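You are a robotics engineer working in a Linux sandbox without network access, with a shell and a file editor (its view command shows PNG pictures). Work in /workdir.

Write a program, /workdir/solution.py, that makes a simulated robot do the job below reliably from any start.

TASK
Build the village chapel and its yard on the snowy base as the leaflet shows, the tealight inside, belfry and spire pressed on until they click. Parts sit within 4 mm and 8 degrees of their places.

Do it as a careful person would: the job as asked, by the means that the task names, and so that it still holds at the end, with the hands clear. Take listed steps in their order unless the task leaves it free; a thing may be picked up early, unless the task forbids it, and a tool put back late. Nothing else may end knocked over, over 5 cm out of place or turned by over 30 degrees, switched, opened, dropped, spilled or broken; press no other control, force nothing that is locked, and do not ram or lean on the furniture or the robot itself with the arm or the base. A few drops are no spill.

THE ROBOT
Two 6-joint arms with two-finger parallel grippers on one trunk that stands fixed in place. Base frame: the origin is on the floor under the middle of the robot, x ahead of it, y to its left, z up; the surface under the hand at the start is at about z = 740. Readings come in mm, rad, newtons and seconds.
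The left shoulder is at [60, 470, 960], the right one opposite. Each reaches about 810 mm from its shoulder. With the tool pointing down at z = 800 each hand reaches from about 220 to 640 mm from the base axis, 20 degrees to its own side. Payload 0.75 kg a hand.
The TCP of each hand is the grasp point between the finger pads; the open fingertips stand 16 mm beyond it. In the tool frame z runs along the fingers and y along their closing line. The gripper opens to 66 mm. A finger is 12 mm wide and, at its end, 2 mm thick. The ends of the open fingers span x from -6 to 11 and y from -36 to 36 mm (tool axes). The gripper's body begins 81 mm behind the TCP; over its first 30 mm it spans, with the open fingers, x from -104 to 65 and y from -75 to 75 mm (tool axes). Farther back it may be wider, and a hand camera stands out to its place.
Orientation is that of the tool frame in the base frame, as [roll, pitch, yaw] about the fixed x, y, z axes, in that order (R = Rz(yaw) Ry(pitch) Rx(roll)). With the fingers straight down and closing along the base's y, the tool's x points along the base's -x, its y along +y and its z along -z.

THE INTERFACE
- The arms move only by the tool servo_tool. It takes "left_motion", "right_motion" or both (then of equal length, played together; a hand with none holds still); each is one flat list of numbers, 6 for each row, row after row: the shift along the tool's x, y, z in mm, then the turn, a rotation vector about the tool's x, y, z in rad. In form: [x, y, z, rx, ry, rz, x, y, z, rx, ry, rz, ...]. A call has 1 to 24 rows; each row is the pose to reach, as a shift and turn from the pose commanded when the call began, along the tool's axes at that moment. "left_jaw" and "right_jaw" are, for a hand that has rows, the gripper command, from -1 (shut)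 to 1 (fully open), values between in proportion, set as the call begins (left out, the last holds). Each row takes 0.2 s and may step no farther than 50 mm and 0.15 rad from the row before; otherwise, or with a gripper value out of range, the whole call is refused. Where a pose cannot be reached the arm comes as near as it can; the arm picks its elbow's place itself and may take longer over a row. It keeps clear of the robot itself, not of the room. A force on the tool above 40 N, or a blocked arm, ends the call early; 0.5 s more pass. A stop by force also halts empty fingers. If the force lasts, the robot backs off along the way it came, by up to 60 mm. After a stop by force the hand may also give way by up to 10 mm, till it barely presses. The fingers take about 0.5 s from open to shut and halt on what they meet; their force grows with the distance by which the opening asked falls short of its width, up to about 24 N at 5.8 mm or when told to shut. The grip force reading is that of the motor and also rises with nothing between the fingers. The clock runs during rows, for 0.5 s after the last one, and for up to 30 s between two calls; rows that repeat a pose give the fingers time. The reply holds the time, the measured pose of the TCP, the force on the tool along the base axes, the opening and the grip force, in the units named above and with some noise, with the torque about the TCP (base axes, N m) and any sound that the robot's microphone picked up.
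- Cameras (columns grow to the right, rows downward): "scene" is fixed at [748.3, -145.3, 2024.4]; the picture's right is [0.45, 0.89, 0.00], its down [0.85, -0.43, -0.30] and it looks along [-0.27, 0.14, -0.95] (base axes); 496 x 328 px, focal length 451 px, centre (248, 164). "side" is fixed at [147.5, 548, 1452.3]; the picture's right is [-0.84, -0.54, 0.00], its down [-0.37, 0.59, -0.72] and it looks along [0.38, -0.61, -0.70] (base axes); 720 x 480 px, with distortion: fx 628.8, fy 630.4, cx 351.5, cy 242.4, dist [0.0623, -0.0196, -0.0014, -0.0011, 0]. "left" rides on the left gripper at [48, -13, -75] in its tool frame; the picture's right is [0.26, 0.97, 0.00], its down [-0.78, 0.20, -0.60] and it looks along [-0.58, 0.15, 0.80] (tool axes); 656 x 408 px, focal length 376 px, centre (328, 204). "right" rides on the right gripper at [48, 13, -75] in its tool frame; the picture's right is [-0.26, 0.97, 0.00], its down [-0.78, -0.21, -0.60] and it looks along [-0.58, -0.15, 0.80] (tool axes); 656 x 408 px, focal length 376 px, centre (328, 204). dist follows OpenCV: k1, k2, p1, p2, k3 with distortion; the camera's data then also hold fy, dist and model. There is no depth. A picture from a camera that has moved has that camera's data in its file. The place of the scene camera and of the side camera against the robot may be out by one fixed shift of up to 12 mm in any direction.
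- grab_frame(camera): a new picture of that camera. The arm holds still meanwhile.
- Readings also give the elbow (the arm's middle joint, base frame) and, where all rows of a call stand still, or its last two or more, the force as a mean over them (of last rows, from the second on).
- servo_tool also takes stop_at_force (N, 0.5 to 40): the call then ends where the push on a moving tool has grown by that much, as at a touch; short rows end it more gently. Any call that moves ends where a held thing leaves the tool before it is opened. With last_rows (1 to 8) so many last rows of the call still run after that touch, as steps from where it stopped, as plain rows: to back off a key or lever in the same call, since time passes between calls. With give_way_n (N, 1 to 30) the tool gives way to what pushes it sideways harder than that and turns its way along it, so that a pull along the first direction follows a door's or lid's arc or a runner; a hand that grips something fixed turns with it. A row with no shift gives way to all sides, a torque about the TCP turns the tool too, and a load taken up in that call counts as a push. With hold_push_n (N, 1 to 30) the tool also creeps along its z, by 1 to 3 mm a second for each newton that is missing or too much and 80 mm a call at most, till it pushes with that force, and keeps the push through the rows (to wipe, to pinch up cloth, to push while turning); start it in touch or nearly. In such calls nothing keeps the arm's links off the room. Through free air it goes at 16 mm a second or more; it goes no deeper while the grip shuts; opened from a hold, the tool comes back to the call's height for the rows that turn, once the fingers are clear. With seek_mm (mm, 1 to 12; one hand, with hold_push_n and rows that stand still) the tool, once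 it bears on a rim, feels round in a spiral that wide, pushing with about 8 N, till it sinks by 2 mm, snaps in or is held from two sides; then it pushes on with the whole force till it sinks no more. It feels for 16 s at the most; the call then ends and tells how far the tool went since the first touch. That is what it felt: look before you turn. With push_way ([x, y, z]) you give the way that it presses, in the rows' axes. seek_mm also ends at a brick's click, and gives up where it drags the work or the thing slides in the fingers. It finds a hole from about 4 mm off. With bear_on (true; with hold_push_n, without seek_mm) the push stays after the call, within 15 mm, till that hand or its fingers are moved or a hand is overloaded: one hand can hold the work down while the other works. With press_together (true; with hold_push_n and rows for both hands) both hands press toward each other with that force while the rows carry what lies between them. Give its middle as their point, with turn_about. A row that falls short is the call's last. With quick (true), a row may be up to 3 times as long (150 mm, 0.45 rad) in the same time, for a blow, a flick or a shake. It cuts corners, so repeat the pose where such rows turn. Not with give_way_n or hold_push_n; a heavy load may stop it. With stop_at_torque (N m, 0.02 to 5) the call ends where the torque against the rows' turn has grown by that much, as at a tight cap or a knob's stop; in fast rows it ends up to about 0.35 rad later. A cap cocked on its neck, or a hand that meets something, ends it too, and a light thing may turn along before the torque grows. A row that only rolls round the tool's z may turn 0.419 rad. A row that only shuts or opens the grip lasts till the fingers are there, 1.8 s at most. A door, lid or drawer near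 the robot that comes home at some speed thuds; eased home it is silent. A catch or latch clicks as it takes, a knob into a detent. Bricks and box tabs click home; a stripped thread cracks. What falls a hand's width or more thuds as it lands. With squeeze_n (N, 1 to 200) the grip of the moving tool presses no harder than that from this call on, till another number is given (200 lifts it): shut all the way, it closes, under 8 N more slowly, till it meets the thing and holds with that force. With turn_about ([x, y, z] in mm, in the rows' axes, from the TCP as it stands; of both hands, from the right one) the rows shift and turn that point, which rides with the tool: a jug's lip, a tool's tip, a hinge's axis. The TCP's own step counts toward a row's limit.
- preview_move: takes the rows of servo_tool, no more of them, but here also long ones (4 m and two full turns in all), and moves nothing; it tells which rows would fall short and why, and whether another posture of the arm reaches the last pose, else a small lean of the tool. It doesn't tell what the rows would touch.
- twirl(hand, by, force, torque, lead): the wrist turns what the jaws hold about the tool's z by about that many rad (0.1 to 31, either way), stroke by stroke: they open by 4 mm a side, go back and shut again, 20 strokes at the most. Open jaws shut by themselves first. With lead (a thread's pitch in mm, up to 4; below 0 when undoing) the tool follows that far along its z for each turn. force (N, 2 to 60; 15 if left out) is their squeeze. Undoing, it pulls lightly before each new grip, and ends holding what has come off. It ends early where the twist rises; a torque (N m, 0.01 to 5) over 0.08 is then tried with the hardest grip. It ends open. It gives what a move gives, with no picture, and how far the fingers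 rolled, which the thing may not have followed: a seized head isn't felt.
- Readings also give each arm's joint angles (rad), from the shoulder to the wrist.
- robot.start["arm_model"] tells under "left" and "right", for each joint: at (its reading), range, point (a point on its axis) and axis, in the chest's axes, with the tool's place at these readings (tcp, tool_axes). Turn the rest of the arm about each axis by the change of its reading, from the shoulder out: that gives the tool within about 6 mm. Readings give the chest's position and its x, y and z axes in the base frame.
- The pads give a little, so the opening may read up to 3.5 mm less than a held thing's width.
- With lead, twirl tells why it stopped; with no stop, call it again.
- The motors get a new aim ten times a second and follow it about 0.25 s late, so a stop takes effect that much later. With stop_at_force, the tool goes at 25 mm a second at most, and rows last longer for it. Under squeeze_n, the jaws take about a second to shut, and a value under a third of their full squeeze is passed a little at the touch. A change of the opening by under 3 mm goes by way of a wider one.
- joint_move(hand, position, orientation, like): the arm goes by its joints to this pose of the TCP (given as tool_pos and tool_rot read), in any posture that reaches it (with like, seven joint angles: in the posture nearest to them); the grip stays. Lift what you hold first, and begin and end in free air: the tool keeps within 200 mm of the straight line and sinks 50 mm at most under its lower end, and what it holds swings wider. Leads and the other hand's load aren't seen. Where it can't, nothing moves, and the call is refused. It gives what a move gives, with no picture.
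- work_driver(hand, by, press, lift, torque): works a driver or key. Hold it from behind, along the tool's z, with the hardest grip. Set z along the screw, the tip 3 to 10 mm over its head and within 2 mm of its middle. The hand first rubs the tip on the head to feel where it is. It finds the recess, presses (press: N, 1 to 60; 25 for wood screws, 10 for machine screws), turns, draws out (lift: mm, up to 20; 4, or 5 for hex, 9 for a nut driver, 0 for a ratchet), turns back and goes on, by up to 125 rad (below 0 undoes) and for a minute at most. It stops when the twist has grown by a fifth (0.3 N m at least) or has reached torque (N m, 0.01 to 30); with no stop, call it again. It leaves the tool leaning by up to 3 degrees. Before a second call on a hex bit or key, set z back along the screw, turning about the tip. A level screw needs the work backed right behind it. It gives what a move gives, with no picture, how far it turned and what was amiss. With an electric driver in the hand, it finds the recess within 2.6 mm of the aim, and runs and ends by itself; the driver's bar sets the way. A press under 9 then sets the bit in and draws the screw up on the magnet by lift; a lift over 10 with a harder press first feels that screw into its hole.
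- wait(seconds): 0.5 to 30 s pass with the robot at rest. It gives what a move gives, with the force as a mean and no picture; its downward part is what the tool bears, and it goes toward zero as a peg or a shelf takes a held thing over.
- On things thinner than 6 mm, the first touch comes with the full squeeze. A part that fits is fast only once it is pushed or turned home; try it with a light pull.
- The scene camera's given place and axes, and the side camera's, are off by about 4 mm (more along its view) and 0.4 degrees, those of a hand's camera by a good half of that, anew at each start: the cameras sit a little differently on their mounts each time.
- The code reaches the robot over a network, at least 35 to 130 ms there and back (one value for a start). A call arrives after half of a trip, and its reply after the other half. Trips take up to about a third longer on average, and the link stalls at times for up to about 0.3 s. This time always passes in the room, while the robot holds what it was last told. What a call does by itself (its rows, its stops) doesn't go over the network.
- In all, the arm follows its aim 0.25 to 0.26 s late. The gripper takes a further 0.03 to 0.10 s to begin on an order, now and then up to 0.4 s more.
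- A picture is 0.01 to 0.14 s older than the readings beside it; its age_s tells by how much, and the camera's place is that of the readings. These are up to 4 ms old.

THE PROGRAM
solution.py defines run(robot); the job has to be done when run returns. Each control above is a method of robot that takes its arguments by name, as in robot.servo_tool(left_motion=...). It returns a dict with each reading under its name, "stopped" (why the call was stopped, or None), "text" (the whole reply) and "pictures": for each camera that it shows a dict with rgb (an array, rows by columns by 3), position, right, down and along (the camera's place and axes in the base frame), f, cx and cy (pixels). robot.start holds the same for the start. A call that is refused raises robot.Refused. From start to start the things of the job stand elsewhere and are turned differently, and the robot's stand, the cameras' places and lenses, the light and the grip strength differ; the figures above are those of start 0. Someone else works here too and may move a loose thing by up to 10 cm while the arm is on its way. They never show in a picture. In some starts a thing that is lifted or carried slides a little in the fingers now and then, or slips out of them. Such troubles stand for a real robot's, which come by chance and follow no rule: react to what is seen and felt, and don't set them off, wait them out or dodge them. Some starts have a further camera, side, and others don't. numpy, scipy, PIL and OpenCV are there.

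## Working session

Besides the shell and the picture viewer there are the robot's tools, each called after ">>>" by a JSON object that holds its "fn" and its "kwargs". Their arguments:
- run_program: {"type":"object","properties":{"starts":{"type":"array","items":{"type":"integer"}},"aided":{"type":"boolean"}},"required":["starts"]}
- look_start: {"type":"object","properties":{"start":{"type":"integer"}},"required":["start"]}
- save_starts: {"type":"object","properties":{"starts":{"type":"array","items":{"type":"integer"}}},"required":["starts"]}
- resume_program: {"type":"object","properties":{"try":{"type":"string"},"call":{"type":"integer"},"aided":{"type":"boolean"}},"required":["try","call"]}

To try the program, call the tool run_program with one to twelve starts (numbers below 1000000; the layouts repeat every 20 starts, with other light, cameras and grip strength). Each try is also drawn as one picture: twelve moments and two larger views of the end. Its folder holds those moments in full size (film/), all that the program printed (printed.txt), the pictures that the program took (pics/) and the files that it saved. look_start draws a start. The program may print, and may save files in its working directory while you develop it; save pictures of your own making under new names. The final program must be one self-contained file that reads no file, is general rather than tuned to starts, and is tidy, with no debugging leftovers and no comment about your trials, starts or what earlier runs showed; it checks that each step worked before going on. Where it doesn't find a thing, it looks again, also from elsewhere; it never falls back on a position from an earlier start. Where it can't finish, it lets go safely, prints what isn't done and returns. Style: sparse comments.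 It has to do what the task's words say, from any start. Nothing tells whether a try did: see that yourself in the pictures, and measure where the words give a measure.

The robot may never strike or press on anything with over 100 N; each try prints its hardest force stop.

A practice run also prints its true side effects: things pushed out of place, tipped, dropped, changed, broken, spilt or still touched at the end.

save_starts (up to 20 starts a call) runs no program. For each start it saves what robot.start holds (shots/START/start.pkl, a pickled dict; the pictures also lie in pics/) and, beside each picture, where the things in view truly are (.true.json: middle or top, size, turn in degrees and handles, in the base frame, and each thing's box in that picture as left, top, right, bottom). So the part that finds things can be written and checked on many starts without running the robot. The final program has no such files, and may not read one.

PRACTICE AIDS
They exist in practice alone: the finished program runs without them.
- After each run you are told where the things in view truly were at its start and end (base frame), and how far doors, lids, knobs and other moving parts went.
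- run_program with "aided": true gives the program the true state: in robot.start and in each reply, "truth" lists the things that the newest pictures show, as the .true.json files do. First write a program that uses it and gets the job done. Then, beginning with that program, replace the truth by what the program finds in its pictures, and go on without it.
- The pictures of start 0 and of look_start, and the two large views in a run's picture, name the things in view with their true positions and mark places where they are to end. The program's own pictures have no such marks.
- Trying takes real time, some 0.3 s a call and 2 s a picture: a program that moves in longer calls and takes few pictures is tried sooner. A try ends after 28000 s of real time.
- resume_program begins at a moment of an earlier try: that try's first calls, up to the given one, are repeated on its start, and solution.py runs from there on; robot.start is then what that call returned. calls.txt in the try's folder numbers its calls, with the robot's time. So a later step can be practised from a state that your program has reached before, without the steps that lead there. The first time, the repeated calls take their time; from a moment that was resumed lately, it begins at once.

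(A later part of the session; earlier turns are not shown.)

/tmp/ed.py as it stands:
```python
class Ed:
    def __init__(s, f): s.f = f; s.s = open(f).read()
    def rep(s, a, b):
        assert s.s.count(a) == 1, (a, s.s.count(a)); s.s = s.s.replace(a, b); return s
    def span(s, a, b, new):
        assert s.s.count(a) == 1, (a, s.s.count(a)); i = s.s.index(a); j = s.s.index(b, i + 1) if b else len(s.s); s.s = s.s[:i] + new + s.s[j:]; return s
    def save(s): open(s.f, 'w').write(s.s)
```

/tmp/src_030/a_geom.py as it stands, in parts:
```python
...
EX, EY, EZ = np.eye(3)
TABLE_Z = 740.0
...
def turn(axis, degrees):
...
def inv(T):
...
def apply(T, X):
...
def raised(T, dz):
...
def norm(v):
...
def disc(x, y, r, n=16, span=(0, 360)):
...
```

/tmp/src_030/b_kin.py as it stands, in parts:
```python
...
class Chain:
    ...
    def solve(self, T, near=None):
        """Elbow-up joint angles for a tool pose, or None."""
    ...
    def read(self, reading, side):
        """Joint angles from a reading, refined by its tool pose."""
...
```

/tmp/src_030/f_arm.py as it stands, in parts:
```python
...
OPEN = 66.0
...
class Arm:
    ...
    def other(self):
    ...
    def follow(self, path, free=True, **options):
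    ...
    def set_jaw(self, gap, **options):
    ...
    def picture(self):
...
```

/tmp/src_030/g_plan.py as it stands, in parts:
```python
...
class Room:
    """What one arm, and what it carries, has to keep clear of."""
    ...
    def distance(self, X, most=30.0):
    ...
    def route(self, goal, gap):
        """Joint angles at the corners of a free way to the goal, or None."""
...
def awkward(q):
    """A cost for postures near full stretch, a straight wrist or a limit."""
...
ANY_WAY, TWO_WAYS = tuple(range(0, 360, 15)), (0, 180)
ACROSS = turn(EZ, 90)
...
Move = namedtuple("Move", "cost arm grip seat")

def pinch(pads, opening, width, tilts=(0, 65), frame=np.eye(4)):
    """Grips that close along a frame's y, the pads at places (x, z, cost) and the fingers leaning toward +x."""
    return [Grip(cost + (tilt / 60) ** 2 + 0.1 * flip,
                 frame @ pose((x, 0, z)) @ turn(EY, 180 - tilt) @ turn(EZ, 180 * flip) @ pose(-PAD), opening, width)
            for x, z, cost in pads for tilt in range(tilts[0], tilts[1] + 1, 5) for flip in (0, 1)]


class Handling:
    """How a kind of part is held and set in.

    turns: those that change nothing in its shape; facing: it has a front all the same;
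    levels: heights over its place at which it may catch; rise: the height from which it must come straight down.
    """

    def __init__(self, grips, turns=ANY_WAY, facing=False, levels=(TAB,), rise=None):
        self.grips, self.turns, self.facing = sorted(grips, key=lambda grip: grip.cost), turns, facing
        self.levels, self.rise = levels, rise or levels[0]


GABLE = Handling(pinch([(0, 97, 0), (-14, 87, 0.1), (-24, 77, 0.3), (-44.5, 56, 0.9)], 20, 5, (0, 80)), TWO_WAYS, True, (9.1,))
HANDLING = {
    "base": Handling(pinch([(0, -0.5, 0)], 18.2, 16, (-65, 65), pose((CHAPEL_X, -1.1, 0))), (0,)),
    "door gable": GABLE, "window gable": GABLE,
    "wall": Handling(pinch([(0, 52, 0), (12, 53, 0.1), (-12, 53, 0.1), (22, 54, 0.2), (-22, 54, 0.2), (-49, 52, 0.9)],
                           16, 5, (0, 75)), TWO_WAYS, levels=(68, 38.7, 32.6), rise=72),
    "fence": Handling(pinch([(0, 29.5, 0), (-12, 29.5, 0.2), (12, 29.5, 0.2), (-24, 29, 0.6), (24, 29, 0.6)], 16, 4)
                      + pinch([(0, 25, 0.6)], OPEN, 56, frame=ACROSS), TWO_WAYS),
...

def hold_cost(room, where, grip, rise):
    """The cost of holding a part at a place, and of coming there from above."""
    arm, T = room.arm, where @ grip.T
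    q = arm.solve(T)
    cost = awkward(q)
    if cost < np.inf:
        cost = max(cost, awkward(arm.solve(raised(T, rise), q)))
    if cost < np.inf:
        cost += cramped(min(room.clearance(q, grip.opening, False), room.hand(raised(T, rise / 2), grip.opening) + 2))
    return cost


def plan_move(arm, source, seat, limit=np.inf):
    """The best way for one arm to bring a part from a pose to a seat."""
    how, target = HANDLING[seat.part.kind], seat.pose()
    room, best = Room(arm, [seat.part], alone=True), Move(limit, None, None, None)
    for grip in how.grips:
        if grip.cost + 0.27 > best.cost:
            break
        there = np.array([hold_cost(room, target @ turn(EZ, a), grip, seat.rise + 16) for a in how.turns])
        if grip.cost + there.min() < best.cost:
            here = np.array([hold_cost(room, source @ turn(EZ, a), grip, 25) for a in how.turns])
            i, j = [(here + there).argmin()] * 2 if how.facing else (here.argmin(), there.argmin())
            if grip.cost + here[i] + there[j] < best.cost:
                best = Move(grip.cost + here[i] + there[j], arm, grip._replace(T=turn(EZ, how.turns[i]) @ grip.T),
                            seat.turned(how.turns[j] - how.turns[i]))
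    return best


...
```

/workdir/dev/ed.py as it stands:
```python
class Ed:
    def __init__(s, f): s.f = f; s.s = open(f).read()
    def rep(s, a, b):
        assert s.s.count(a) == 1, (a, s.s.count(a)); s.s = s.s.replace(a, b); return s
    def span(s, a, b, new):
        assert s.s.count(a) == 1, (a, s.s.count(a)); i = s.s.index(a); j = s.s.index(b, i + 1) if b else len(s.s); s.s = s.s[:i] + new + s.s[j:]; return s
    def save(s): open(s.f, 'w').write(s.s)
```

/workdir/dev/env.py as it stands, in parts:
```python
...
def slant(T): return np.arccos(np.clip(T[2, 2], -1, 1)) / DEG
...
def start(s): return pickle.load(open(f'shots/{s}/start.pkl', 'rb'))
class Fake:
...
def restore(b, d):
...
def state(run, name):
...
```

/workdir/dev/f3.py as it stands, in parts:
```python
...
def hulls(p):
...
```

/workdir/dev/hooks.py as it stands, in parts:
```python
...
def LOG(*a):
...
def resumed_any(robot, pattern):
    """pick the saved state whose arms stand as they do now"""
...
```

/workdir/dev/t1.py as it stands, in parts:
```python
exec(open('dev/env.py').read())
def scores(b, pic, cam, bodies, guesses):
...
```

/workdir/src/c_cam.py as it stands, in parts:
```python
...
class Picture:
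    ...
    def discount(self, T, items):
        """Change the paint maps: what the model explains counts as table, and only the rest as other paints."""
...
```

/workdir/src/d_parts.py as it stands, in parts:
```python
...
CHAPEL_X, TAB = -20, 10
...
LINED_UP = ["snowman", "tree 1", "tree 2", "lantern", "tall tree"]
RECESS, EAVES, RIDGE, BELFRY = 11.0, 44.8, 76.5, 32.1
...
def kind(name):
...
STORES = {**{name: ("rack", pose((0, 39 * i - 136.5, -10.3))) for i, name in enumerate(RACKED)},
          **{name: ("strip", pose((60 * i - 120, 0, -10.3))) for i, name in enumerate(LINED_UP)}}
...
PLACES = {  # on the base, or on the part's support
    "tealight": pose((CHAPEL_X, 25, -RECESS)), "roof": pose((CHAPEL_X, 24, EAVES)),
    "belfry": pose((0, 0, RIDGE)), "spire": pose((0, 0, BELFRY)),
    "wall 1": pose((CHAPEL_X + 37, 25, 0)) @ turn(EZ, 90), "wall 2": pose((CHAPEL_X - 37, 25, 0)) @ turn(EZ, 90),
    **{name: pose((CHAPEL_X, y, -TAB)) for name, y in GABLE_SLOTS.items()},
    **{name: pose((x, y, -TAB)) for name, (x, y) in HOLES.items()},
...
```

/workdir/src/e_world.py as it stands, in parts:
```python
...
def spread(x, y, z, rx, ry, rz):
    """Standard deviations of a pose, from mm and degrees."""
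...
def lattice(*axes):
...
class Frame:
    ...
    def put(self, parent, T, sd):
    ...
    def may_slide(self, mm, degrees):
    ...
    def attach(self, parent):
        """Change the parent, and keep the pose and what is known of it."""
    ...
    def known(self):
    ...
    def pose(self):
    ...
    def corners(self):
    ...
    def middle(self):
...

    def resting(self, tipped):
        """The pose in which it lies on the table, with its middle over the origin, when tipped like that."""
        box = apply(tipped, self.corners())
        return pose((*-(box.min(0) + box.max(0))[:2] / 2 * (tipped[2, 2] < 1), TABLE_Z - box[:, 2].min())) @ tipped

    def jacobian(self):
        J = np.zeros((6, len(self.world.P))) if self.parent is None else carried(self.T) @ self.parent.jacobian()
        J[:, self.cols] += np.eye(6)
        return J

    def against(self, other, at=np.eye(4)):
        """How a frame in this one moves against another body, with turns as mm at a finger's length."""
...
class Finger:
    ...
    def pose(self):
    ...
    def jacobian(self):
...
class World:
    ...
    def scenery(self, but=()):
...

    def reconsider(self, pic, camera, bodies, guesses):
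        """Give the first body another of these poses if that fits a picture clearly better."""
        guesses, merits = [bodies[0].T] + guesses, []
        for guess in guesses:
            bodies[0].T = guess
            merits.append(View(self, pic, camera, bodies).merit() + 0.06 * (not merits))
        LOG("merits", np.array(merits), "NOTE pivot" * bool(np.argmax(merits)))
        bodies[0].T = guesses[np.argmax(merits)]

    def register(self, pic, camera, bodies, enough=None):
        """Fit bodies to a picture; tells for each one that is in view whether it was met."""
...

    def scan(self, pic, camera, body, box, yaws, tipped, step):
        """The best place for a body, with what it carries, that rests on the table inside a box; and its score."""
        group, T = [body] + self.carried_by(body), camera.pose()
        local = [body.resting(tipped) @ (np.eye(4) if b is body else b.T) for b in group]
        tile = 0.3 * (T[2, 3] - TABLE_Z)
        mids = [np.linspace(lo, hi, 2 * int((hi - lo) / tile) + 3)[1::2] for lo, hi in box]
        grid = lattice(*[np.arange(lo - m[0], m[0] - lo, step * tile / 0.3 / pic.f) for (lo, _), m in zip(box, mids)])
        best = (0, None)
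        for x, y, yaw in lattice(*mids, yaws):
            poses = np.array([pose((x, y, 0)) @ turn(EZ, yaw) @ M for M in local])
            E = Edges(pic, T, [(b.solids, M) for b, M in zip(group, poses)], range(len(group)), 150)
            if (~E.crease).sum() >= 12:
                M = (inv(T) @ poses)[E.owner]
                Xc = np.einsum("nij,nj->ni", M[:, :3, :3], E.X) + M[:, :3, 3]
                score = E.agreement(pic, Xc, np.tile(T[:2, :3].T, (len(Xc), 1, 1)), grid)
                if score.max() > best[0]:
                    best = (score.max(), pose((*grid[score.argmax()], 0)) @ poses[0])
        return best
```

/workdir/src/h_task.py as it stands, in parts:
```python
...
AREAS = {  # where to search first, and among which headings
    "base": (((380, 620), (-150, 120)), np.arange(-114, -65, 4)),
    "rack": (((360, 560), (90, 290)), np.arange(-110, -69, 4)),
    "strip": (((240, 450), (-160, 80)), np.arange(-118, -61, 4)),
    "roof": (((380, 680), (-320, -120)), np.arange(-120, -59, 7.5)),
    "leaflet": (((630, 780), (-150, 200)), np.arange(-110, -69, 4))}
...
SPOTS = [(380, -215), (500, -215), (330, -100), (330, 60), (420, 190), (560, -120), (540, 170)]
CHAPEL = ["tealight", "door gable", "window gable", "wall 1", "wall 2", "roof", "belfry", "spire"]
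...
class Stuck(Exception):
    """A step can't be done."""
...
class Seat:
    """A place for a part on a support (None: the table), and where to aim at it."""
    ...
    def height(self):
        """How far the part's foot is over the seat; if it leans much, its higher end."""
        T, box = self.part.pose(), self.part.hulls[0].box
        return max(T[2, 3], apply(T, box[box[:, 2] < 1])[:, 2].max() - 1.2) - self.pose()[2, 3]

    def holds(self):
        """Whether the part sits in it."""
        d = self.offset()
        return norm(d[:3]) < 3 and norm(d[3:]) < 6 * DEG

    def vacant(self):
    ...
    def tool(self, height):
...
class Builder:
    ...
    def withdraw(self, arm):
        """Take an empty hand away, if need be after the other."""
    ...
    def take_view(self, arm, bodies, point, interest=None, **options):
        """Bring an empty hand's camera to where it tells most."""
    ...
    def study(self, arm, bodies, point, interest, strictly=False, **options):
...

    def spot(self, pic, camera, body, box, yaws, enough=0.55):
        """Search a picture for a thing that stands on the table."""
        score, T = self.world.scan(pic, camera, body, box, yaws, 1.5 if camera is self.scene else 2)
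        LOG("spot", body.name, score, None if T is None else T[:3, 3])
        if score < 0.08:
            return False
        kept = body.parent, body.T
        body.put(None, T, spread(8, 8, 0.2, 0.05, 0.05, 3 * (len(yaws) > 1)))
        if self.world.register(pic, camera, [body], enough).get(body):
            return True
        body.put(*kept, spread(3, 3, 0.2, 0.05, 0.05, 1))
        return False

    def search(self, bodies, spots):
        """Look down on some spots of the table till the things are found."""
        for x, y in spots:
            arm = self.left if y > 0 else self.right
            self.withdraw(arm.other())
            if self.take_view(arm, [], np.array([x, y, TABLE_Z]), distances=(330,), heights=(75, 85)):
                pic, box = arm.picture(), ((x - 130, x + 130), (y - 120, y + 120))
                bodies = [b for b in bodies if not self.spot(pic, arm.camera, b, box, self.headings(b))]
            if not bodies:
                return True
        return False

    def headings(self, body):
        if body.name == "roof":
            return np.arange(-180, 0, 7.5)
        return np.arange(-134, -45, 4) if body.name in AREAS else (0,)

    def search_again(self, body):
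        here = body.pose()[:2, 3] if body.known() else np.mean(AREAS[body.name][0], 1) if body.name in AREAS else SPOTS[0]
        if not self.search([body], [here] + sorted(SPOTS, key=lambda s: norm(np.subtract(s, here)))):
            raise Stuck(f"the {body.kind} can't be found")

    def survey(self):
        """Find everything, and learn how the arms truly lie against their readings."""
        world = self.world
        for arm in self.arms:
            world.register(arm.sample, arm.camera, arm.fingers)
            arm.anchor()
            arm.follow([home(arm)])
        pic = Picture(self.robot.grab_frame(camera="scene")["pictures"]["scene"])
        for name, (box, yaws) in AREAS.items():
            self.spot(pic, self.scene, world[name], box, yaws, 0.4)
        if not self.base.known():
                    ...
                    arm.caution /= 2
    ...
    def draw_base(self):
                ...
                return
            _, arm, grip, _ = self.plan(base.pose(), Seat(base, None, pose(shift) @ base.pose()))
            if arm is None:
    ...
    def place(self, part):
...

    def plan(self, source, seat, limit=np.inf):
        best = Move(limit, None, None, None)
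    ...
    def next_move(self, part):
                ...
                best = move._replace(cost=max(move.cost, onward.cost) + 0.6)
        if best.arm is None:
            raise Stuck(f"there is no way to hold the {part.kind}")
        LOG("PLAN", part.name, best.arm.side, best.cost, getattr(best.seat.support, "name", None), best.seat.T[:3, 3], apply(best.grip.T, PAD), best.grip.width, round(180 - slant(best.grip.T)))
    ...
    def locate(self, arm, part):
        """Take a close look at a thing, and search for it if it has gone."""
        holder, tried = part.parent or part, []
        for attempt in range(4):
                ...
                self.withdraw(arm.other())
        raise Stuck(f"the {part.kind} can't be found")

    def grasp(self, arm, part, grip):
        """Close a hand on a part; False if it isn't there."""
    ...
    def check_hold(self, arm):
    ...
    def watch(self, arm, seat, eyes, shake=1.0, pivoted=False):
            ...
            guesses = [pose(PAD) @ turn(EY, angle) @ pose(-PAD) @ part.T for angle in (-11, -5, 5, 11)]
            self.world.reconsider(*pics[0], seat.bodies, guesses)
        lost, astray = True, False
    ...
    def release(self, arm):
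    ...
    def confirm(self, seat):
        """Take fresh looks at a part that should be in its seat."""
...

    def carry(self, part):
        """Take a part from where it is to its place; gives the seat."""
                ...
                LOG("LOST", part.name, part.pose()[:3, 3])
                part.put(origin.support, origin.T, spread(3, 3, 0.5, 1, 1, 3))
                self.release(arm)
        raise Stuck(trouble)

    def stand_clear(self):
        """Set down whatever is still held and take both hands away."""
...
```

```bash
cd /workdir && python - <<'EOF'
exec(open('dev/ed.py').read())
e=Ed('src/g_plan.py')
e.span('''    turns: those that change''','''GABLE = ''','''    turns: those that change nothing in its shape; facing: it has a front all the same;
    levels: heights over its place at which it may catch; rise: the height from which it must come straight down;
    rests: the tilts at which it can come to rest on the table.
    """

    def __init__(self, grips, turns=ANY_WAY, facing=False, levels=(TAB,), rise=None, rests=()):
        self.grips, self.turns, self.facing = sorted(grips, key=lambda grip: grip.cost), turns, facing
        self.levels, self.rise, self.rests = levels, rise or levels[0], rests


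''')
e.rep('tilts=(0, 65), frame','tilts=(0, 125), frame')
e.span('''    "fence": Handling''','''}


def hold_cost''','''    "fence": Handling(pinch([(0, 29.5, 0), (-12, 29.5, 0.2), (12, 29.5, 0.2), (-24, 29, 0.6), (24, 29, 0.6)], 16, 4, (0, 65))
                      + pinch([(0, 25, 0.6)], OPEN, 56, (0, 65), ACROSS), TWO_WAYS),
    "roof": Handling(pinch([(x, 72, abs(x) / 40) for x in (-14, -25, -36, -47, 14)], 32, 15.4, (0, 65), ACROSS),
                     TWO_WAYS, levels=(), rise=60, rests=(0,)),
    "tealight": Handling(pinch([(0, 19, 0)], 54, 36), levels=(RECESS,), rests=(0, 90, 132)),
    "belfry": Handling(pinch([(0, 17, 0)], 46, 28), levels=(12.5,), rests=(0, 90)),
    "spire": Handling(pinch([(0, 10, 0)], 48, 31.4), rests=(0, 110)),
    "tree": Handling(pinch([(0, 24, 0)], 46, 22) + pinch([(0, 42, 3)], 40, 20), rests=(107, 63)),
    "tall tree": Handling(pinch([(0, 23, 0)], 52, 26) + pinch([(0, 52, 3)], 42, 22), rests=(102, 60)),
    "lantern": Handling(pinch([(0, 73, 0), (-2, 73, 1)], 32, 15), rests=(88,)),
    "snowman": Handling(pinch([(0, 43, 0)], 36, 19), facing=True, rests=(100, 64)),
''')
e.save()

e=Ed('src/h_task.py')
e.span('''        T, box = self.part.pose(), self.part.hulls[0].box''','''    def holds''','''        foot = self.part.corners()[self.part.corners()[:, 2] < 1]
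        over = (apply(self.part.pose(), foot) - apply(self.pose(), foot))[:, 2]
        return max(over.mean(), over.max() - 1.2)

''')
e.span('''    def spot(self''','''    def survey''','''    def spot(self, pic, camera, body, box, yaws, enough=0.55):
        """Search a picture for a thing that stands on the table."""
        score, T = self.world.scan(pic, camera, body, box, yaws, 0, 1.5 if camera is self.scene else 2)
        LOG("spot", body.name, score, None if T is None else T[:3, 3])
        return score > 0.08 and self.adopt(pic, camera, body, [T], spread(8, 8, 0.2, 0.05, 0.05, 3 * (len(yaws) > 1)), enough)

    def spot_fallen(self, pic, camera, part, box):
        """Search a picture for a part that may lie any way and on anything."""
        pic.discount(camera.pose(), self.world.scenery([part]))
        found = [self.world.scan(pic, camera, part, box, np.arange(0, 360, 7.5) if tilt else self.headings(part), tilt, 2)
                 for tilt in HANDLING[part.kind].rests]
        pic.maps.clear()
        LOG("spot fallen", part.name, [(round(float(s), 2), T[:3, 3].round()) for s, T in found if T is not None])
        poses = [raised(T, 10) for score, T in found if score > 0.06]
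        return poses and self.adopt(pic, camera, part, poses, spread(9, 9, 9, 5, 5, 3 * (part.kind == "roof")), 0.5)

    def adopt(self, pic, camera, body, poses, sd, enough):
        """Move a body to the best of some poses, if the picture bears that out."""
        kept = body.parent, body.T
        body.put(None, poses[0], sd)
        if poses[1:]:
            self.world.reconsider(pic, camera, [body], poses[1:], 0)
        if self.world.register(pic, camera, [body], enough).get(body):
            return True
        body.put(*kept, spread(3, 3, 0.2, 0.05, 0.05, 1))
        return False

    def search(self, bodies, spots, fallen=False):
        """Look down on some spots of the table till the things are found."""
        for x, y in spots:
            arm = self.left if y > 0 else self.right
            self.withdraw(arm.other())
            if self.take_view(arm, [], np.array([x, y, TABLE_Z]), distances=(330, 380), heights=(75, 85)):
                pic, box = arm.picture(), ((x - 130, x + 130), (y - 120, y + 120))
                bodies = [b for b in bodies if not (self.spot_fallen(pic, arm.camera, b, box) if fallen
                                                    else self.spot(pic, arm.camera, b, box, self.headings(b)))]
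            if not bodies:
                return True
        return False

    def headings(self, body):
        if body.name == "roof":
            return np.arange(-180, 0, 7.5)
        return np.arange(-134, -45, 4) if body.name in AREAS else (0,)

    def search_again(self, body, fallen=False):
        here = body.pose()[:2, 3] if body.known() else np.mean(AREAS[body.name][0], 1) if body.name in AREAS else SPOTS[0]
        spots = [here] + sorted(SPOTS, key=lambda s: norm(np.subtract(s, here)))
        if not (not fallen and self.search([body], spots) or body.name in PLACES and self.search([body], spots, True)):
            raise Stuck(f"the {body.kind} can't be found")

''')
e.span('''    def plan(self, source''','''        if best.arm is None:
            raise Stuck(f"there is no way to hold''','''    def plan(self, source, goals, limit=np.inf):
        """The easiest move to one of some goals, each given as the cost of going on from it and its seat."""
        best = Move(limit, None, None, None)
        for (onward, seat), arm in itertools.product(goals, self.arms):
            toll = 0.6 * (onward > 0)
            move = onward + toll < best.cost and plan_move(arm, source, seat, best.cost - toll)
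            if move and move.arm:
                best = move._replace(cost=max(move.cost, onward) + toll)
        return best

    def sockets(self, part):
        """Vacant seats in which a part can stand on its way."""
        alike = [name for name in STORES if kind(name) == part.kind or {name, part.name} <= set(LINED_UP)]
        seats = [Seat(part, self.world[STORES[name][0]], STORES[name][1]) for name in alike]
        seats += [Seat(part, self.base, PLACES[name]) for name in alike if part.kind == "fence" and name != part.name]
        return [seat for seat in seats if seat.vacant()]

    def clearings(self, part, tilts):
        """Seats on the bare table, one spot for each arm, in which a part can rest at these tilts."""
        room, spots = Room(self.left, [part], alone=True), lattice(np.arange(300, 600, 20), np.arange(-300, 300, 20))
        ring = np.c_[disc(0, 0, 45, 12) + disc(0, 0, 20, 6), np.full(18, TABLE_Z + 25)]
        free = np.array([room.distance(ring + [x, y, 0], 20) for x, y in spots])
        spots = [spots[np.argmax(free - 0.03 * norm(spots - [400, y]))] for y in (-220, 220)]
        return [Seat(part, None, pose((x, y, 0)) @ turn(EZ, yaw) @ part.resting(tilt))
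                for x, y in spots for tilt in tilts for yaw in range(0, 360, 60 if tilt else 360)]

    def next_move(self, part):
        """A move to the part's place, or to a stop on the way if that makes it much easier."""
        goals, rests = [(0, self.place(part))], HANDLING[part.kind].rests
        best, tiers = self.plan(part.pose(), goals), [self.sockets(part)]
        if part.pose()[2, 2] < 0.9:
            tiers = [tiers[0] or self.clearings(part, rests[:1]), self.clearings(part, [t for t in rests if t][:1])]
        for tier in tiers:
            if best.cost > 2.2 and (tier is tiers[0] or best.cost > 5):
                stops = [(self.plan(stop.pose(), goals, best.cost - 0.6).cost, stop) for stop in tier]
                stops.sort(key=lambda stop: stop[0])
                best = min(best, self.plan(part.pose(), stops, best.cost), key=lambda move: move.cost)
                goals += stops[:1]
''')
e.rep('self.plan(base.pose(), Seat(base, None, pose(shift) @ base.pose()))','self.plan(base.pose(), [(0, Seat(base, None, pose(shift) @ base.pose()))])')
e.span('''        holder, tried = part.parent or part, []''','''        raise Stuck(f"the {part.kind} can't be found")

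    def grasp''','''        tried = []
        for attempt in range(6):
            holder = part.parent or part
            holder.may_slide(2, 0.7)
            if self.study(arm, [part, holder], part.middle(), part.against(arm), avoid=tried):
                return
            tried.append(arm.q)
            if attempt % 2 == (part is not holder) and attempt < 5:
                self.search_again(holder if attempt < 3 else part, attempt > 2)
                self.withdraw(arm.other())
''')
e.span('''                part.put(origin.support, origin.T, spread(3, 3, 0.5, 1, 1, 3))''','''        raise Stuck(trouble)''','''                trouble = f"the {part.kind} keeps slipping out of the fingers"
                self.recover(arm, [origin, seat])
''')
e.rep('''    def carry(self, part):''','''    def recover(self, arm, seats):
        """Find a part that has slipped out: in a seat that it was over, or wherever it has fallen."""
        part = seats[0].part
        part.attach(None)
        self.release(arm)
        slipped_at = part.T
        for seat in seats:
            if norm((seat.pose() - slipped_at)[:2, 3]) < 10:
                part.put(seat.support, seat.T, spread(1, 1, 1, 1, 1, 1))
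                if self.confirm(seat):
                    return
        part.put(None, slipped_at, spread(1, 1, 1, 1, 1, 1))
        self.search_again(part, True)
        self.locate(self.left if part.T[1, 3] > 0 else self.right, part)

    def carry(self, part):''')
e.save()
e=Ed('src/e_world.py')
e.rep('def resting(self, tipped):','def resting(self, tilt):').rep('when tipped like that','when tilted by so much')
e.span('''        box = apply(tipped, self.corners())''','''    def jacobian(self):
        J = np.zeros((6, len(self.world.P))) if''','''        box = apply(turn(EY, tilt), self.corners())
        return pose((-(box[:, 0].min() + box[:, 0].max()) / 2, 0, TABLE_Z - box[:, 2].min())) @ turn(EY, tilt)

''')
e.rep('box, yaws, tipped, step)','box, yaws, tilt, step)').rep('body.resting(tipped)','body.resting(tilt)')
e.rep('bodies, guesses):','bodies, guesses, margin):').rep('+ 0.06 * (not merits)','+ margin * (not merits)').rep('if that fits a picture clearly better','if that fits a picture better by a margin')
e.save()
Ed('src/h_task.py').rep('seat.bodies, guesses)','seat.bodies, guesses, 0.06)').save()
EOF
cat > dev/xd.py <<'EOF'
exec(open('/workdir/dev/x0.py').read())
DROP = {}
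_deliver = Builder.deliver
def deliver(s, arm, seat):
    f = DROP.pop(seat.part.name, None)
    if f is not None:
        way = Room(arm).route(arm.solve(seat.tool(seat.rise + 25)), arm.gap)
        path = [a + (b - a) * t for a, b in zip(way, way[1:]) for t in np.linspace(0, 1, 8)[1:]]
        P = np.array([arm.pose(q)[:3, 3] for q in path]); d = norm(P[:, :2] - P[0, :2]); k = np.argmax(d >= f * d[-1])
        arm.follow(path[:k + 1]); LOG('NOTE drop', seat.part.name, seat.part.pose()[:3, 3])
        arm.set_jaw(66); arm.set_jaw(0); s.check_hold(arm)
    return _deliver(s, arm, seat)
Builder.deliver = deliver
def dev(robot):
    b = resumed_any(robot, PATTERN); rs = np.random.RandomState(int(1000 * abs(b.base.T[0, 3])) % 10000 + SEED)
    for name in NAMES:
        DROP[name] = rs.uniform(0.15, 0.7)
        try: b.carry(b.world[name])
        except Stuck as e:
            print(name, e); b.stand_clear()
            for a in b.arms: a.picture()
            robot.grab_frame(camera='scene')
            if name in CHAPEL: break
    b.stand_clear()
EOF
(cat dev/xd.py; echo "PATTERN='029_*/st_spire.pkl'; NAMES=YARD[:5]; SEED=0") > dev/xe.py; dev/mk.sh dev/xe.py; grep -H "saved spire\|saved drawn\|saved wall_2" runs/029*/log.txt | sed 's/runs.//; s/.log.txt//' | awk '{printf "%s %s; ", $1, $4}'
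```

```text
029_start29:[40 drawn; 029_start29:[238 wall_2; 029_start29:[337 spire; 029_start56:[25 drawn; 029_start56:[218 wall_2; 029_start56:[329 spire; 029_start61:[70 drawn; 029_start61:[293 wall_2; 029_start61:[403 spire; 029_start62:[39 drawn; 029_start62:[231 wall_2; 029_start62:[334 spire; 029_start63:[42 drawn; 029_start63:[233 wall_2; 029_start63:[336 spire; 029_start64:[27 drawn; 029_start64:[213 wall_2; 029_start64:[312 spire; 029_start67:[42 drawn; 029_start67:[273 wall_2; 029_start67:[375 spire; 029_start68:[26 drawn; 029_start68:[235 wall_2; 029_start68:[337 spire; 
```

```bash
cd /workdir && cat > dev/t11.py <<'EOF'
exec(open('dev/env.py').read())
def trial(run, st, name, x, y, yaw, tilt, dz=0):
    b = state(run, st); p = b.world[name]
    p.put(None, pose((x, y, dz)) @ turn(EZ, yaw) @ p.resting(tilt), np.zeros(6)); out = []
    for i in range(4):
        t = time.time()
        try: m = b.next_move(p)
        except Stuck as e: out.append('none %.0fs' % (time.time() - t)); break
        out.append(f"{m.arm.side[0]} {m.cost:.1f} t{180 - slant(m.grip.T):.0f} >{getattr(m.seat.support, 'name', 'table')}{slant(m.seat.pose()):.0f} {time.time() - t:.0f}s")
        p.put(m.seat.support, m.seat.T, np.zeros(6))
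        if m.seat.support is b.place(p).support: break
    print(name, x, y, yaw, tilt, ' | '.join(out), flush=True)
LOG = lambda *a: None
if sys.argv[1] == 'a':
    for name, tilt in (('tree 1', 107), ('lantern', 88)):
        for yaw in (0, 90, 180, 270): trial('029_start63', 'spire', name, 400, -200, yaw, tilt)
else:
    for name, tilt, st in (('spire', 110, 'belfry'), ('tealight', 132, 'drawn'), ('belfry', 90, 'roof'), ('snowman', 100, 'lantern')):
        for yaw in (60, 240): trial('029_start63', st, name, 400, -200, yaw, tilt)
EOF
(python dev/t11.py a > /tmp/a.txt 2>&1 &) ; timeout 560 python dev/t11.py b; cat /tmp/a.txt
```

```text
spire 400 -200 60 110 r 2.2 t70 >belfry0 0s
spire 400 -200 240 110 r 2.5 t65 >belfry0 3s
tealight 400 -200 60 132 r 4.1 t95 >table90 20s | r 3.0 t45 >table0 2s | r 2.4 t35 >base0 0s
tealight 400 -200 240 132 r 3.7 t75 >table90 20s | r 3.0 t50 >table0 2s | r 2.4 t35 >base0 0s
belfry 400 -200 60 90 r 1.5 t50 >roof0 0s
belfry 400 -200 240 90 r 2.1 t60 >roof0 1s
snowman 400 -200 60 100 none 29s
snowman 400 -200 240 100 none 29s
tree 1 400 -200 0 107 r 3.7 t60 >table107 37s | r 3.1 t55 >strip0 3s | l 1.2 t25 >base0 0s
tree 1 400 -200 90 107 r 3.7 t70 >table107 36s | r 3.1 t55 >strip0 3s | l 1.2 t25 >base0 0s
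```

```bash
cd /workdir && pkill -f t11.py; python - <<'EOF'
exec(open('dev/ed.py').read())
e=Ed('src/g_plan.py')
e.rep('''    q = arm.solve(T)
    cost = awkward(q)
''','''    q = arm.solve(T) if abs(T[2, 1]) < 0.2 and T[2, 2] < -0.1 else None
    cost = awkward(q)
''')
e.rep('''* 2 if how.facing else''','''* 2 if how.facing and source[2, 2] > 0.9 else''')
e.save()
EOF
(python dev/t11.py a > /tmp/a.txt 2>&1 &) ; timeout 560 python dev/t11.py b | tail -2; sleep 45; cat /tmp/a.txt; dev/mk.sh dev/xe.py
```

```text
snowman 400 -200 60 100 r 3.4 t75 >strip0 7s | r 0.6 t20 >base0 0s
snowman 400 -200 240 100 r 3.4 t70 >base0 6s
tree 1 400 -200 0 107 r 3.7 t60 >table107 30s | r 3.1 t55 >strip0 2s | l 1.2 t25 >base0 0s
tree 1 400 -200 90 107 r 3.7 t70 >table107 29s | r 3.1 t55 >strip0 2s | l 1.2 t25 >base0 0s
```

```bash
cd /workdir && pkill -f t11.py; python - <<'EOF'
exec(open('dev/ed.py').read())
e=Ed('src/g_plan.py')
e.span('''        there = np.array(''','''            i, j = ''','''        here = np.array([hold_cost(room, source @ turn(EZ, a), grip, 25) for a in how.turns])
        if grip.cost + here.min() < best.cost:
            there = np.array([hold_cost(room, target @ turn(EZ, a), grip, seat.rise + 16) for a in how.turns])
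''')
e.save()
EOF
timeout 400 python dev/t11.py a; dev/mk.sh dev/xe.py
```

```text
tree 1 400 -200 0 107 r 3.7 t60 >table107 6s | r 3.1 t55 >strip0 1s | l 1.2 t25 >base0 1s
tree 1 400 -200 90 107 r 3.7 t70 >table107 6s | r 3.1 t55 >strip0 1s | l 1.2 t25 >base0 1s
tree 1 400 -200 180 107 r 3.7 t75 >table107 6s | r 3.1 t55 >strip0 1s | l 1.2 t25 >base0 1s
tree 1 400 -200 270 107 r 3.2 t55 >strip0 1s | l 1.2 t25 >base0 1s
lantern 400 -200 0 88 r 2.6 t50 >base0 1s
lantern 400 -200 90 88 r 2.6 t50 >base0 1s
lantern 400 -200 180 88 r 3.5 t75 >strip0 1s | l 0.7 t20 >base0 1s
lantern 400 -200 270 88 r 2.5 t45 >base0 1s
```

>>> {"fn": "resume_program", "kwargs": {"try": "029_start63", "call": 336}}

```text
start 63: the program ran to its end; ended at 1542 s after 523 calls; force stops 0; side effects: none; picture: runs/031_start63/film.png
truly, at the start (base frame, mm): snowy base middle [541.0, -17.0, 750.0], turned -93.0 degrees; battery tealight middle [307.0, -264.0, 761.0], turned -118.0 degrees; door gable middle [550.0, 202.0, 804.0], turned -92.0 degrees; window gable middle [589.0, 200.0, 804.0], turned -92.0 degrees; chapel wall middle [472.0, 204.0, 778.0], turned -92.0 degrees; chapel wall middle [511.0, 203.0, 778.0], turned -92.0 degrees; snowy roof middle [600.0, -245.0, 784.0], turned -86.0 degrees; picket fence middle [316.0, 209.0, 766.0], turned -92.0 degrees; picket fence middle [355.0, 208.0, 766.0], turned -92.0 degrees; picket fence middle [394.0, 206.0, 766.0], turned -92.0 degrees; picket fence middle [433.0, 205.0, 766.0], turned -92.0 degrees; snowman middle [382.0, 91.0, 776.0], turned -109.0 degrees; brush tree middle [363.0, 34.0, 781.0], turned -109.0 degrees; brush tree middle [343.0, -22.0, 781.0], turned -109.0 degrees; street lantern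 middle [323.0, -79.0, 790.0], turned -109.0 degrees; tall brush tree middle [303.0, -136.0, 796.0], turned -109.0 degrees
truly, at the end (base frame, mm): snowy base middle [509.0, 9.0, 750.0], turned -93.0 degrees; battery tealight middle [536.0, 28.0, 770.0], turned 163.0 degrees; door gable middle [499.0, 29.0, 807.0], turned -94.0 degrees; window gable middle [573.0, 25.0, 807.0], turned -94.0 degrees; chapel wall middle [533.0, -10.0, 792.0], turned -4.0 degrees; chapel wall middle [538.0, 64.0, 792.0], turned -4.0 degrees; snowy roof middle [537.0, 27.0, 849.0], turned -94.0 degrees; picket fence middle [316.0, 209.0, 766.0], turned -92.0 degrees; picket fence middle [355.0, 208.0, 766.0], turned -92.0 degrees; picket fence middle [394.0, 207.0, 766.0], turned -92.0 degrees; picket fence middle [433.0, 205.0, 766.0], turned -92.0 degrees; snowman middle [438.0, 52.0, 772.0], turned 159.0 degrees; brush tree middle [580.0, 111.0, 784.0], turned -109.0 degrees; brush tree middle [520.0, -88.0, 784.0], turned 101.0 degrees; street lantern middle [468.0, 84.0, 793.0], turned -133.0 degrees; tall brush tree middle [572.0, -75.0, 799.0], turned -111.0 degrees
resumed (np.float64(0.0007539417284494771), '/workdir/runs/029_start63/st_spire.pkl')
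snowman there is no way to hold the snowman
```

```bash
cd /workdir; grep -E "NOTE|LOST|PLAN|PLACED|spot|BACK|STUCK|STOPPED|merits.*pivot" runs/031_start63/log.txt | cut -c1-170 | awk '{k=$3 $4 $5 $6 $7} k!=p {print} {p=k}'
```

```text
[336 251s] PLAN tree 1 left 1.23 base [-106.   65.  -10.] [ 0.  0. 24.] 22 25
[351 268s] NOTE drop tree 1 [496.72  93.39 858.98]
[353 269s] LOST tree 1 [497.34  92.19 859.65]
[357 290s] spot fallen tree 1 [(0.26, array([506., 193., 763.])), (0.28, array([505., 186., 745.]))]
[359 306s] PLAN tree 1 left 4.86 None [283.34  51.14 762.99] [ 0.  0. 24.] 22 85
[389 345s] PLACED tree 1 [True, False] [-0.06 -0.02  0.05  0.01  0.01  0.  ]
[390 349s] PLAN tree 1 left 4.26 strip [-60.    0.  -10.3] [ 0.  0. 24.] 22 55
[394 353s] spot tree 1 0.1796698 [306.58  70.9  740.  ]
[396 355s] spot tree 1 0.19744596 [305.91  68.99 740.  ]
[402 361s] spot tree 1 0.16314638 [306.34  67.73 740.  ]
[404 362s] spot tree 1 0.17133468 [308.75  70.97 740.  ]
[410 387s] spot fallen tree 1 [(0.32, array([294.,  48., 763.])), (0.26, array([290.,  50., 745.]))]
[412 402s] PLAN tree 1 right 4.66 None [ 383.34 -191.14  762.99] [ 0.  0. 24.] 22 110
[451 438s] PLACED tree 1 [True, True] [ 0.43 -0.32 -0.24 -0.09  0.3   0.  ]
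[453 443s] PLAN tree 1 right 2.85 strip [-60.    0.  -10.3] [ 0.  0. 24.] 22 55
[486 485s] PLACED tree 1 [True, True] [ 0.06  0.31  0.12 -0.1   0.05  0.  ]
[487 489s] PLAN tree 1 left 1.22 base [-106.   65.  -10.] [ 0.  0. 24.] 22 25
[492 498s] PLAN tree 1 left 1.23 base [-106.   65.  -10.] [ 0.  0. 24.] 22 20
[522 535s] PLACED tree 1 [True, True] [ 0.02 -0.04 -0.2  -0.02  0.03 -0.  ]
[524 541s] PLAN tree 2 right 0.92 base [ 96.  16. -10.] [ 0.  0. 24.] 22 5
[540 561s] NOTE drop tree 2 [442.36 -51.51 827.68]
[542 563s] LOST tree 2 [442.96 -51.77 828.05]
[546 582s] spot fallen tree 2 [(0.42, array([493., -78., 763.])), (0.24, array([496., -74., 745.]))]
[548 595s] PLAN tree 2 right 4.8 None [ 363.34 -151.14  762.99] [ 0.  0. 24.] 22 105
[550 605s] PLAN tree 2 right 4.78 None [ 363.34 -151.14  762.99] [ 0.  0. 24.] 22 105
[583 635s] merits [0.73 0.67 0.77 0.68 0.64] NOTE pivot
[587 639s] PLACED tree 2 [True, True] [ 0.6   0.41  1.01  0.12  0.04 -0.  ]
[588 641s] PLAN tree 2 right 1.77 base [ 96.  16. -10.] [ 0.  0. 24.] 22 50
[620 674s] PLACED tree 2 [True, True] [ 0.14 -0.09 -0.23  0.04 -0.02  0.  ]
[621 679s] PLAN tall tree right 2.34 base [ 80.  68. -10.] [-0. -0. 23.] 26 25
[634 697s] NOTE drop tall tree [443.84 -98.67 834.52]
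[636 699s] LOST tall tree [ 443.28 -100.53  834.41]
[640 722s] spot fallen tall tree [(0.26, array([448., -73., 764.])), (0.25, array([447., -74., 746.]))]
[642 738s] PLAN tall tree right 4.89 None [ 375.6  -177.74  763.57] [ 0.  0. 23.] 26 115
[644 753s] PLAN tall tree right 4.88 None [ 375.6  -177.74  763.57] [ 0.  0. 23.] 26 115
[682 793s] PLACED tall tree [True, False] [ 0.14 -0.   -0.27  0.08  0.1   0.  ]
[684 800s] PLAN tall tree right 2.42 base [ 80.  68. -10.] [ 0.  0. 23.] 26 45
[688 805s] spot tall tree 0.23435959 [ 387.09 -200.31  740.  ]
[690 806s] spot tall tree 0.26370668 [ 389.29 -202.38  740.  ]
[692 808s] spot tall tree 0.2136389 [ 389.   -204.33  740.  ]
[694 810s] spot tall tree 0.26504746 [ 401.88 -221.12  740.  ]
[696 811s] spot tall tree 0.1195776 [ 430. -240.  740.]
[699 815s] spot tall tree 0.16987157 [371.78 100.   740.  ]
[707 825s] spot tall tree 0.11969837 [316.54 165.67 740.  ]
[709 827s] spot tall tree 0.1793368 [371.22 100.   740.  ]
[711 828s] spot tall tree 0.18523207 [543.67 157.84 740.  ]
[713 830s] spot tall tree 0.19343697 [567.87 155.43 740.  ]
[716 833s] spot tall tree 0.18940674 [ 379.1  -204.63  740.  ]
[722 858s] spot fallen tall tree [(0.31, array([ 367., -186.,  764.])), (0.34, array([ 376., -187.,  746.]))]
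[724 869s] PLAN tall tree right 2.37 base [ 80.  68. -10.] [ 0.  0. 23.] 26 45
[750 898s] merits [0.71 0.72 0.74 0.53 0.5 ] NOTE pivot
[754 902s] PLACED tall tree [True, True] [-0.13  0.07 -0.24  0.02  0.01 -0.  ]
[755 904s] PLAN lantern left 0.67 base [-72. -46. -10.] [ 0.  0. 73.] 15 20
[770 921s] NOTE drop lantern [392.44 -10.73 790.98]
[772 922s] LOST lantern [391.98 -10.5  791.08]
[777 936s] spot fallen lantern [(0.25, array([374.,  -3., 746.]))]
[779 944s] PLAN lantern right 3.5 base [-72. -46. -10.] [-2.  0. 73.] 15 60
[781 951s] PLAN lantern right 3.42 base [-72. -46. -10.] [-2.  0. 73.] 15 55
[810 980s] PLACED lantern [True, True] [ 0.1  -0.08 -0.41 -0.05  0.03  0.  ]
[811 983s] PLAN snowman right 0.59 base [ 50. -40. -10.] [-0.  0. 43.] 19 20
[814 986s] PLAN snowman right 0.58 base [ 50. -40. -10.] [-0.  0. 43.] 19 20
[824 993s] NOTE drop snowman [447.27   0.09 800.66]
[826 994s] LOST snowman [449.66  -1.2  801.64]
[830 1014s] spot fallen snowman [(0.08, array([457.,  29., 758.])), (0.06, array([488., 104., 744.]))]
[835 1024s] spot snowman 0.37359878 [480.66  76.46 740.  ]
[837 1025s] spot snowman 0.13287342 [430.87  70.57 740.  ]
[839 1027s] spot snowman 0.16958316 [473.2   63.83 740.  ]
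[841 1028s] spot snowman 0.14343423 [549.95  88.13 740.  ]
[844 1031s] spot snowman 0.14412078 [ 209.63 -166.07  740.  ]
[846 1033s] spot snowman 0.12192874 [597.7  -14.16 740.  ]
[848 1034s] spot snowman 0.1640429 [ 456.12 -333.24  740.  ]
[850 1035s] spot snowman 0.17977962 [ 351.83 -333.31  740.  ]
[853 1053s] spot fallen snowman [(0.08, array([450.,  16., 758.])), (0.1, array([451.,  23., 744.]))]
[855 1066s] STUCK there is no way to hold the snowman
```

View /workdir/runs/031_start63/film.png

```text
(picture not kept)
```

```bash
cd /workdir && grep -E "^\[(83[0-3]|85[3-5]) " runs/031_start63/log.txt | grep -v move\  | cut -c1-150; ls runs/031_start63/v | grep -E "^08(30|32|33|53|55)"; python - <<'EOF'
import cv2,numpy as np,glob
f=[sorted(glob.glob(f'runs/031_start63/v/{n:04d}_*.jpg'))[-1] for n in (830,832,853,855) if glob.glob(f'runs/031_start63/v/{n:04d}_*.jpg')]
print(f); I=[cv2.imread(x) for x in f]; I+= [0*I[0]]*(4-len(I))
cv2.imwrite('view/m.png',np.vstack([np.hstack(I[:2]),np.hstack(I[2:])]))
EOF
```

```text
[830 1014s] spot fallen snowman [(0.08, array([457.,  29., 758.])), (0.06, array([488., 104., 744.]))]
[830 1014s]   view 830_0 right snowman:48/94 |u| 0.5 moved [ 1.91  2.93 -3.01 -0.59 -0.36  0.  ]
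[830 1014s]   view 830_1 right snowman:25/66 |u| 2.4 moved [ -8.72  13.51 -10.52  -4.69  -2.9   -0.02]
[830 1014s] merits [0.48 0.34] 
[830 1014s]   view 830_2 right snowman:48/94 |u| 0.5 moved [ 1.91  2.93 -3.01 -0.59 -0.36  0.  ]
[832 1021s]   view 832_0 left snowman:48/116 |u| 2.0 moved [-9.51  3.22 -5.86  0.57  1.28  0.01]
[853 1053s] spot fallen snowman [(0.08, array([450.,  16., 758.])), (0.1, array([451.,  23., 744.]))]
[853 1053s]   view 853_0 left snowman:102/118 |u| 1.0 moved [-6.53  4.26  1.43  0.52 -1.84  0.  ]
[853 1054s]   view 853_1 left snowman:39/83 |u| 0.4 moved [ 3.09  1.15  0.76  0.09 -0.92  0.  ]
[853 1054s] merits [0.83 0.46] 
[853 1054s]   view 853_2 left snowman:102/118 |u| 1.0 moved [-6.53  4.26  1.43  0.52 -1.84  0.  ]
[855 1060s]   view 855_0 left snowman:103/121 |u| 0.9 moved [-3.21  0.03  0.01  0.06  1.19 -0.  ]
[855 1066s] STUCK there is no way to hold the snowman
0830_0.jpg
0830_0.pkl
0830_1.jpg
0830_1.pkl
0830_2.jpg
0830_2.pkl
0832_0.jpg
0832_0.pkl
0853_0.jpg
0853_0.pkl
0853_1.jpg
0853_1.pkl
0853_2.jpg
0853_2.pkl
0855_0.jpg
0855_0.pkl
['runs/031_start63/v/0830_2.jpg', 'runs/031_start63/v/0832_0.jpg', 'runs/031_start63/v/0853_2.jpg', 'runs/031_start63/v/0855_0.jpg']
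```

View /workdir/view/m.png

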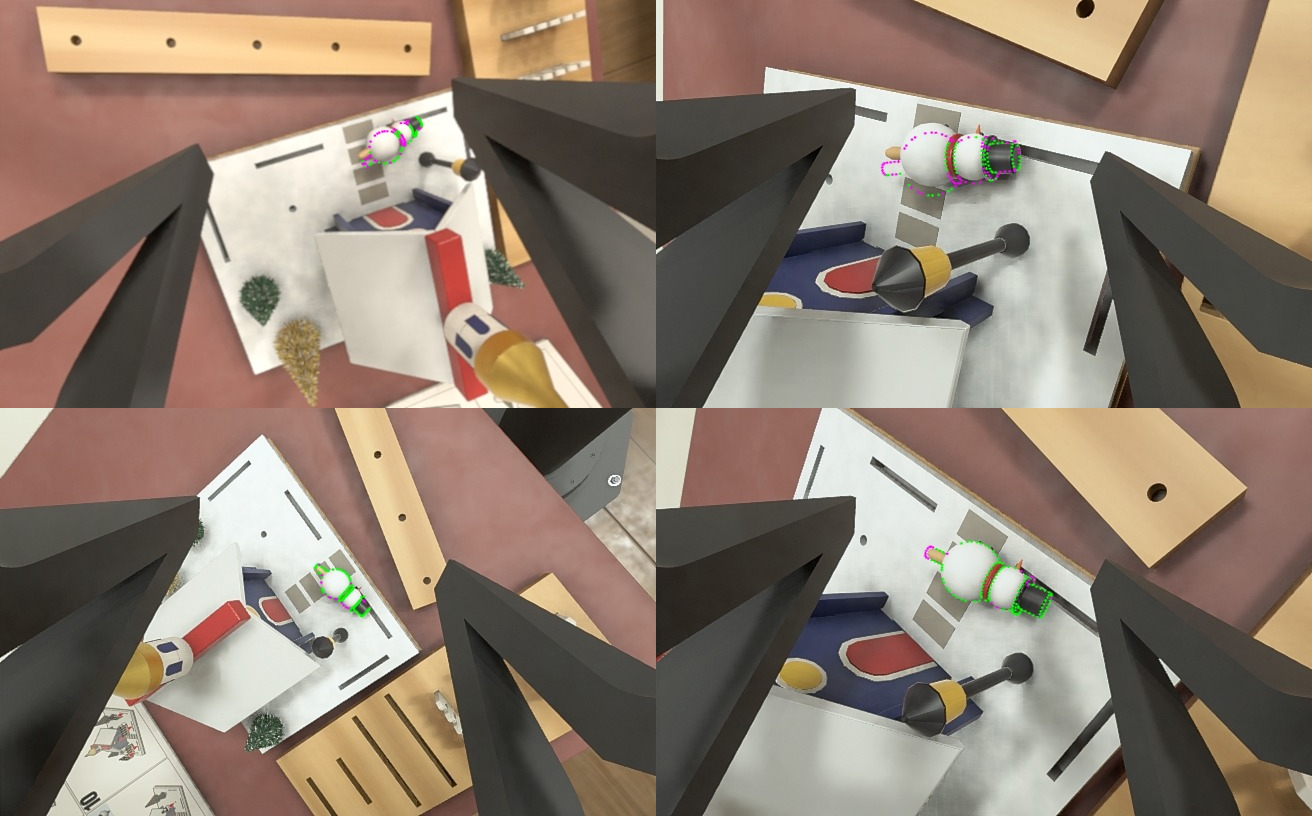

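```bash
cd /workdir && ls -lat view | head -60 | awk '{print $5,$9}' | tr '\n' ';'; ls; ls runs | cut -c1-3 | uniq | tr '\n' ' '; python -c "
import json;t=json.load(open('shots/3/pics/000_scene.true.json'));print({k:v for k,v in t.items() if k!='things'});[print(x) for x in t['things'][:2]]; print([x['name'] for x in t['things']])"
```

```text
 ;1248722 m.png;157840 idx_028.pkl;4096 .;245243 idx_027.pkl;312 rb.txt;312 ra.txt;186817 idx_023.pkl;688 sh1.txt;1690 sc1.txt;688 sh0.txt;1690 sc0.txt;7366690 paints.pkl;106689 idx_022.pkl;353522 r0483.png;357390 r0481.png;330492 r0479.png;358063 r0477.png;344229 r0475.png;333095 r0473.png;334556 r0471.png;334357 r473.png;308820 r471.png;586041 p.png;306250 r46.png;316440 r63.png;381105 r44.png;344230 r76.png;1910470 g2.png;2908973 g1.png;1902759 a.png;803356 b.png;807329 a3.png;794644 a2.png;915616 a1.png;4096 ..;518667 ov2.png;2313436 ov1.png;2325815 ov0.png;dev
pics
runs
shots
solution.py
src
start0
view
020 021 022 023 024 025 026 027 028 029 030 031 {'time_s': 0.0}
{'name': 'snowy base', 'centre': [541.0, -18.0, 750.0], 'size': [254.0, 194.0, 20.0], 'yaw': -93.0, 'tilt': 0, 'foot_top_z': [740.0, 760.0], 'box': [225, 118, 326, 192]}
{'name': 'battery tealight', 'centre': [307.0, -264.0, 761.0], 'size': [36.0, 36.0, 42.0], 'yaw': -118.0, 'tilt': 0, 'foot_top_z': [740.0, 782.0], 'box': [307, 260, 320, 274]}
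['snowy base', 'battery tealight', 'door gable', 'window gable', 'chapel wall', 'chapel wall', 'snowy roof', 'picket fence', 'picket fence', 'picket fence', 'picket fence', 'snowman', 'brush tree', 'brush tree', 'street lantern', 'tall brush tree']
```

```bash
cd /workdir && cat > dev/t12.py <<'EOF'
exec(open('dev/env.py').read())
# views in which most of the leaflet is seen large
best=[]
b=Builder(Fake(start(0)))
for f in sorted(glob.glob('runs/029_start6[1-4]/v/*_0.pkl')):
    d=pickle.load(open(f,'rb')); restore(b,d['state']); cam=b.world.frames[d['cam']]; L=b.world['leaflet']
    if cam.parent is None or not L.known(): continue
    T=inv(cam.pose())@L.pose()@turn(EX,60); G=np.c_[lattice(np.linspace(-200,200,9),np.linspace(10,290,7)),np.zeros(63)]
    X=apply(T,G); uv=376*X[:,:2]/np.maximum(X[:,2:],1)+[328,204]; ok=((uv>0)&(uv<[656,408])).all(1)&(X[:,2]>0)
    best.append((np.sum(ok*abs(T[:3,2]@X.T)/norm(X)**3)*1e5,ok.mean(),f))
for x in sorted(best)[-8:]: print(x)
EOF
python dev/t12.py
```

```text
(np.float64(37.169630125022756), np.float64(0.9841269841269841), 'runs/029_start64/v/0256_0.pkl')
(np.float64(37.268171161475486), np.float64(0.9841269841269841), 'runs/029_start64/v/0275_0.pkl')
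(np.float64(39.01451244580529), np.float64(0.7142857142857143), 'runs/029_start61/v/0251_0.pkl')
(np.float64(39.741835795133774), np.float64(0.9365079365079365), 'runs/029_start61/v/0319_0.pkl')
(np.float64(40.80134329442582), np.float64(1.0), 'runs/029_start61/v/0323_0.pkl')
(np.float64(41.16196692470928), np.float64(0.9206349206349206), 'runs/029_start61/v/0346_0.pkl')
(np.float64(41.23621909779701), np.float64(0.9682539682539683), 'runs/029_start61/v/0339_0.pkl')
(np.float64(41.88599425713076), np.float64(1.0), 'runs/029_start61/v/0365_0.pkl')
```

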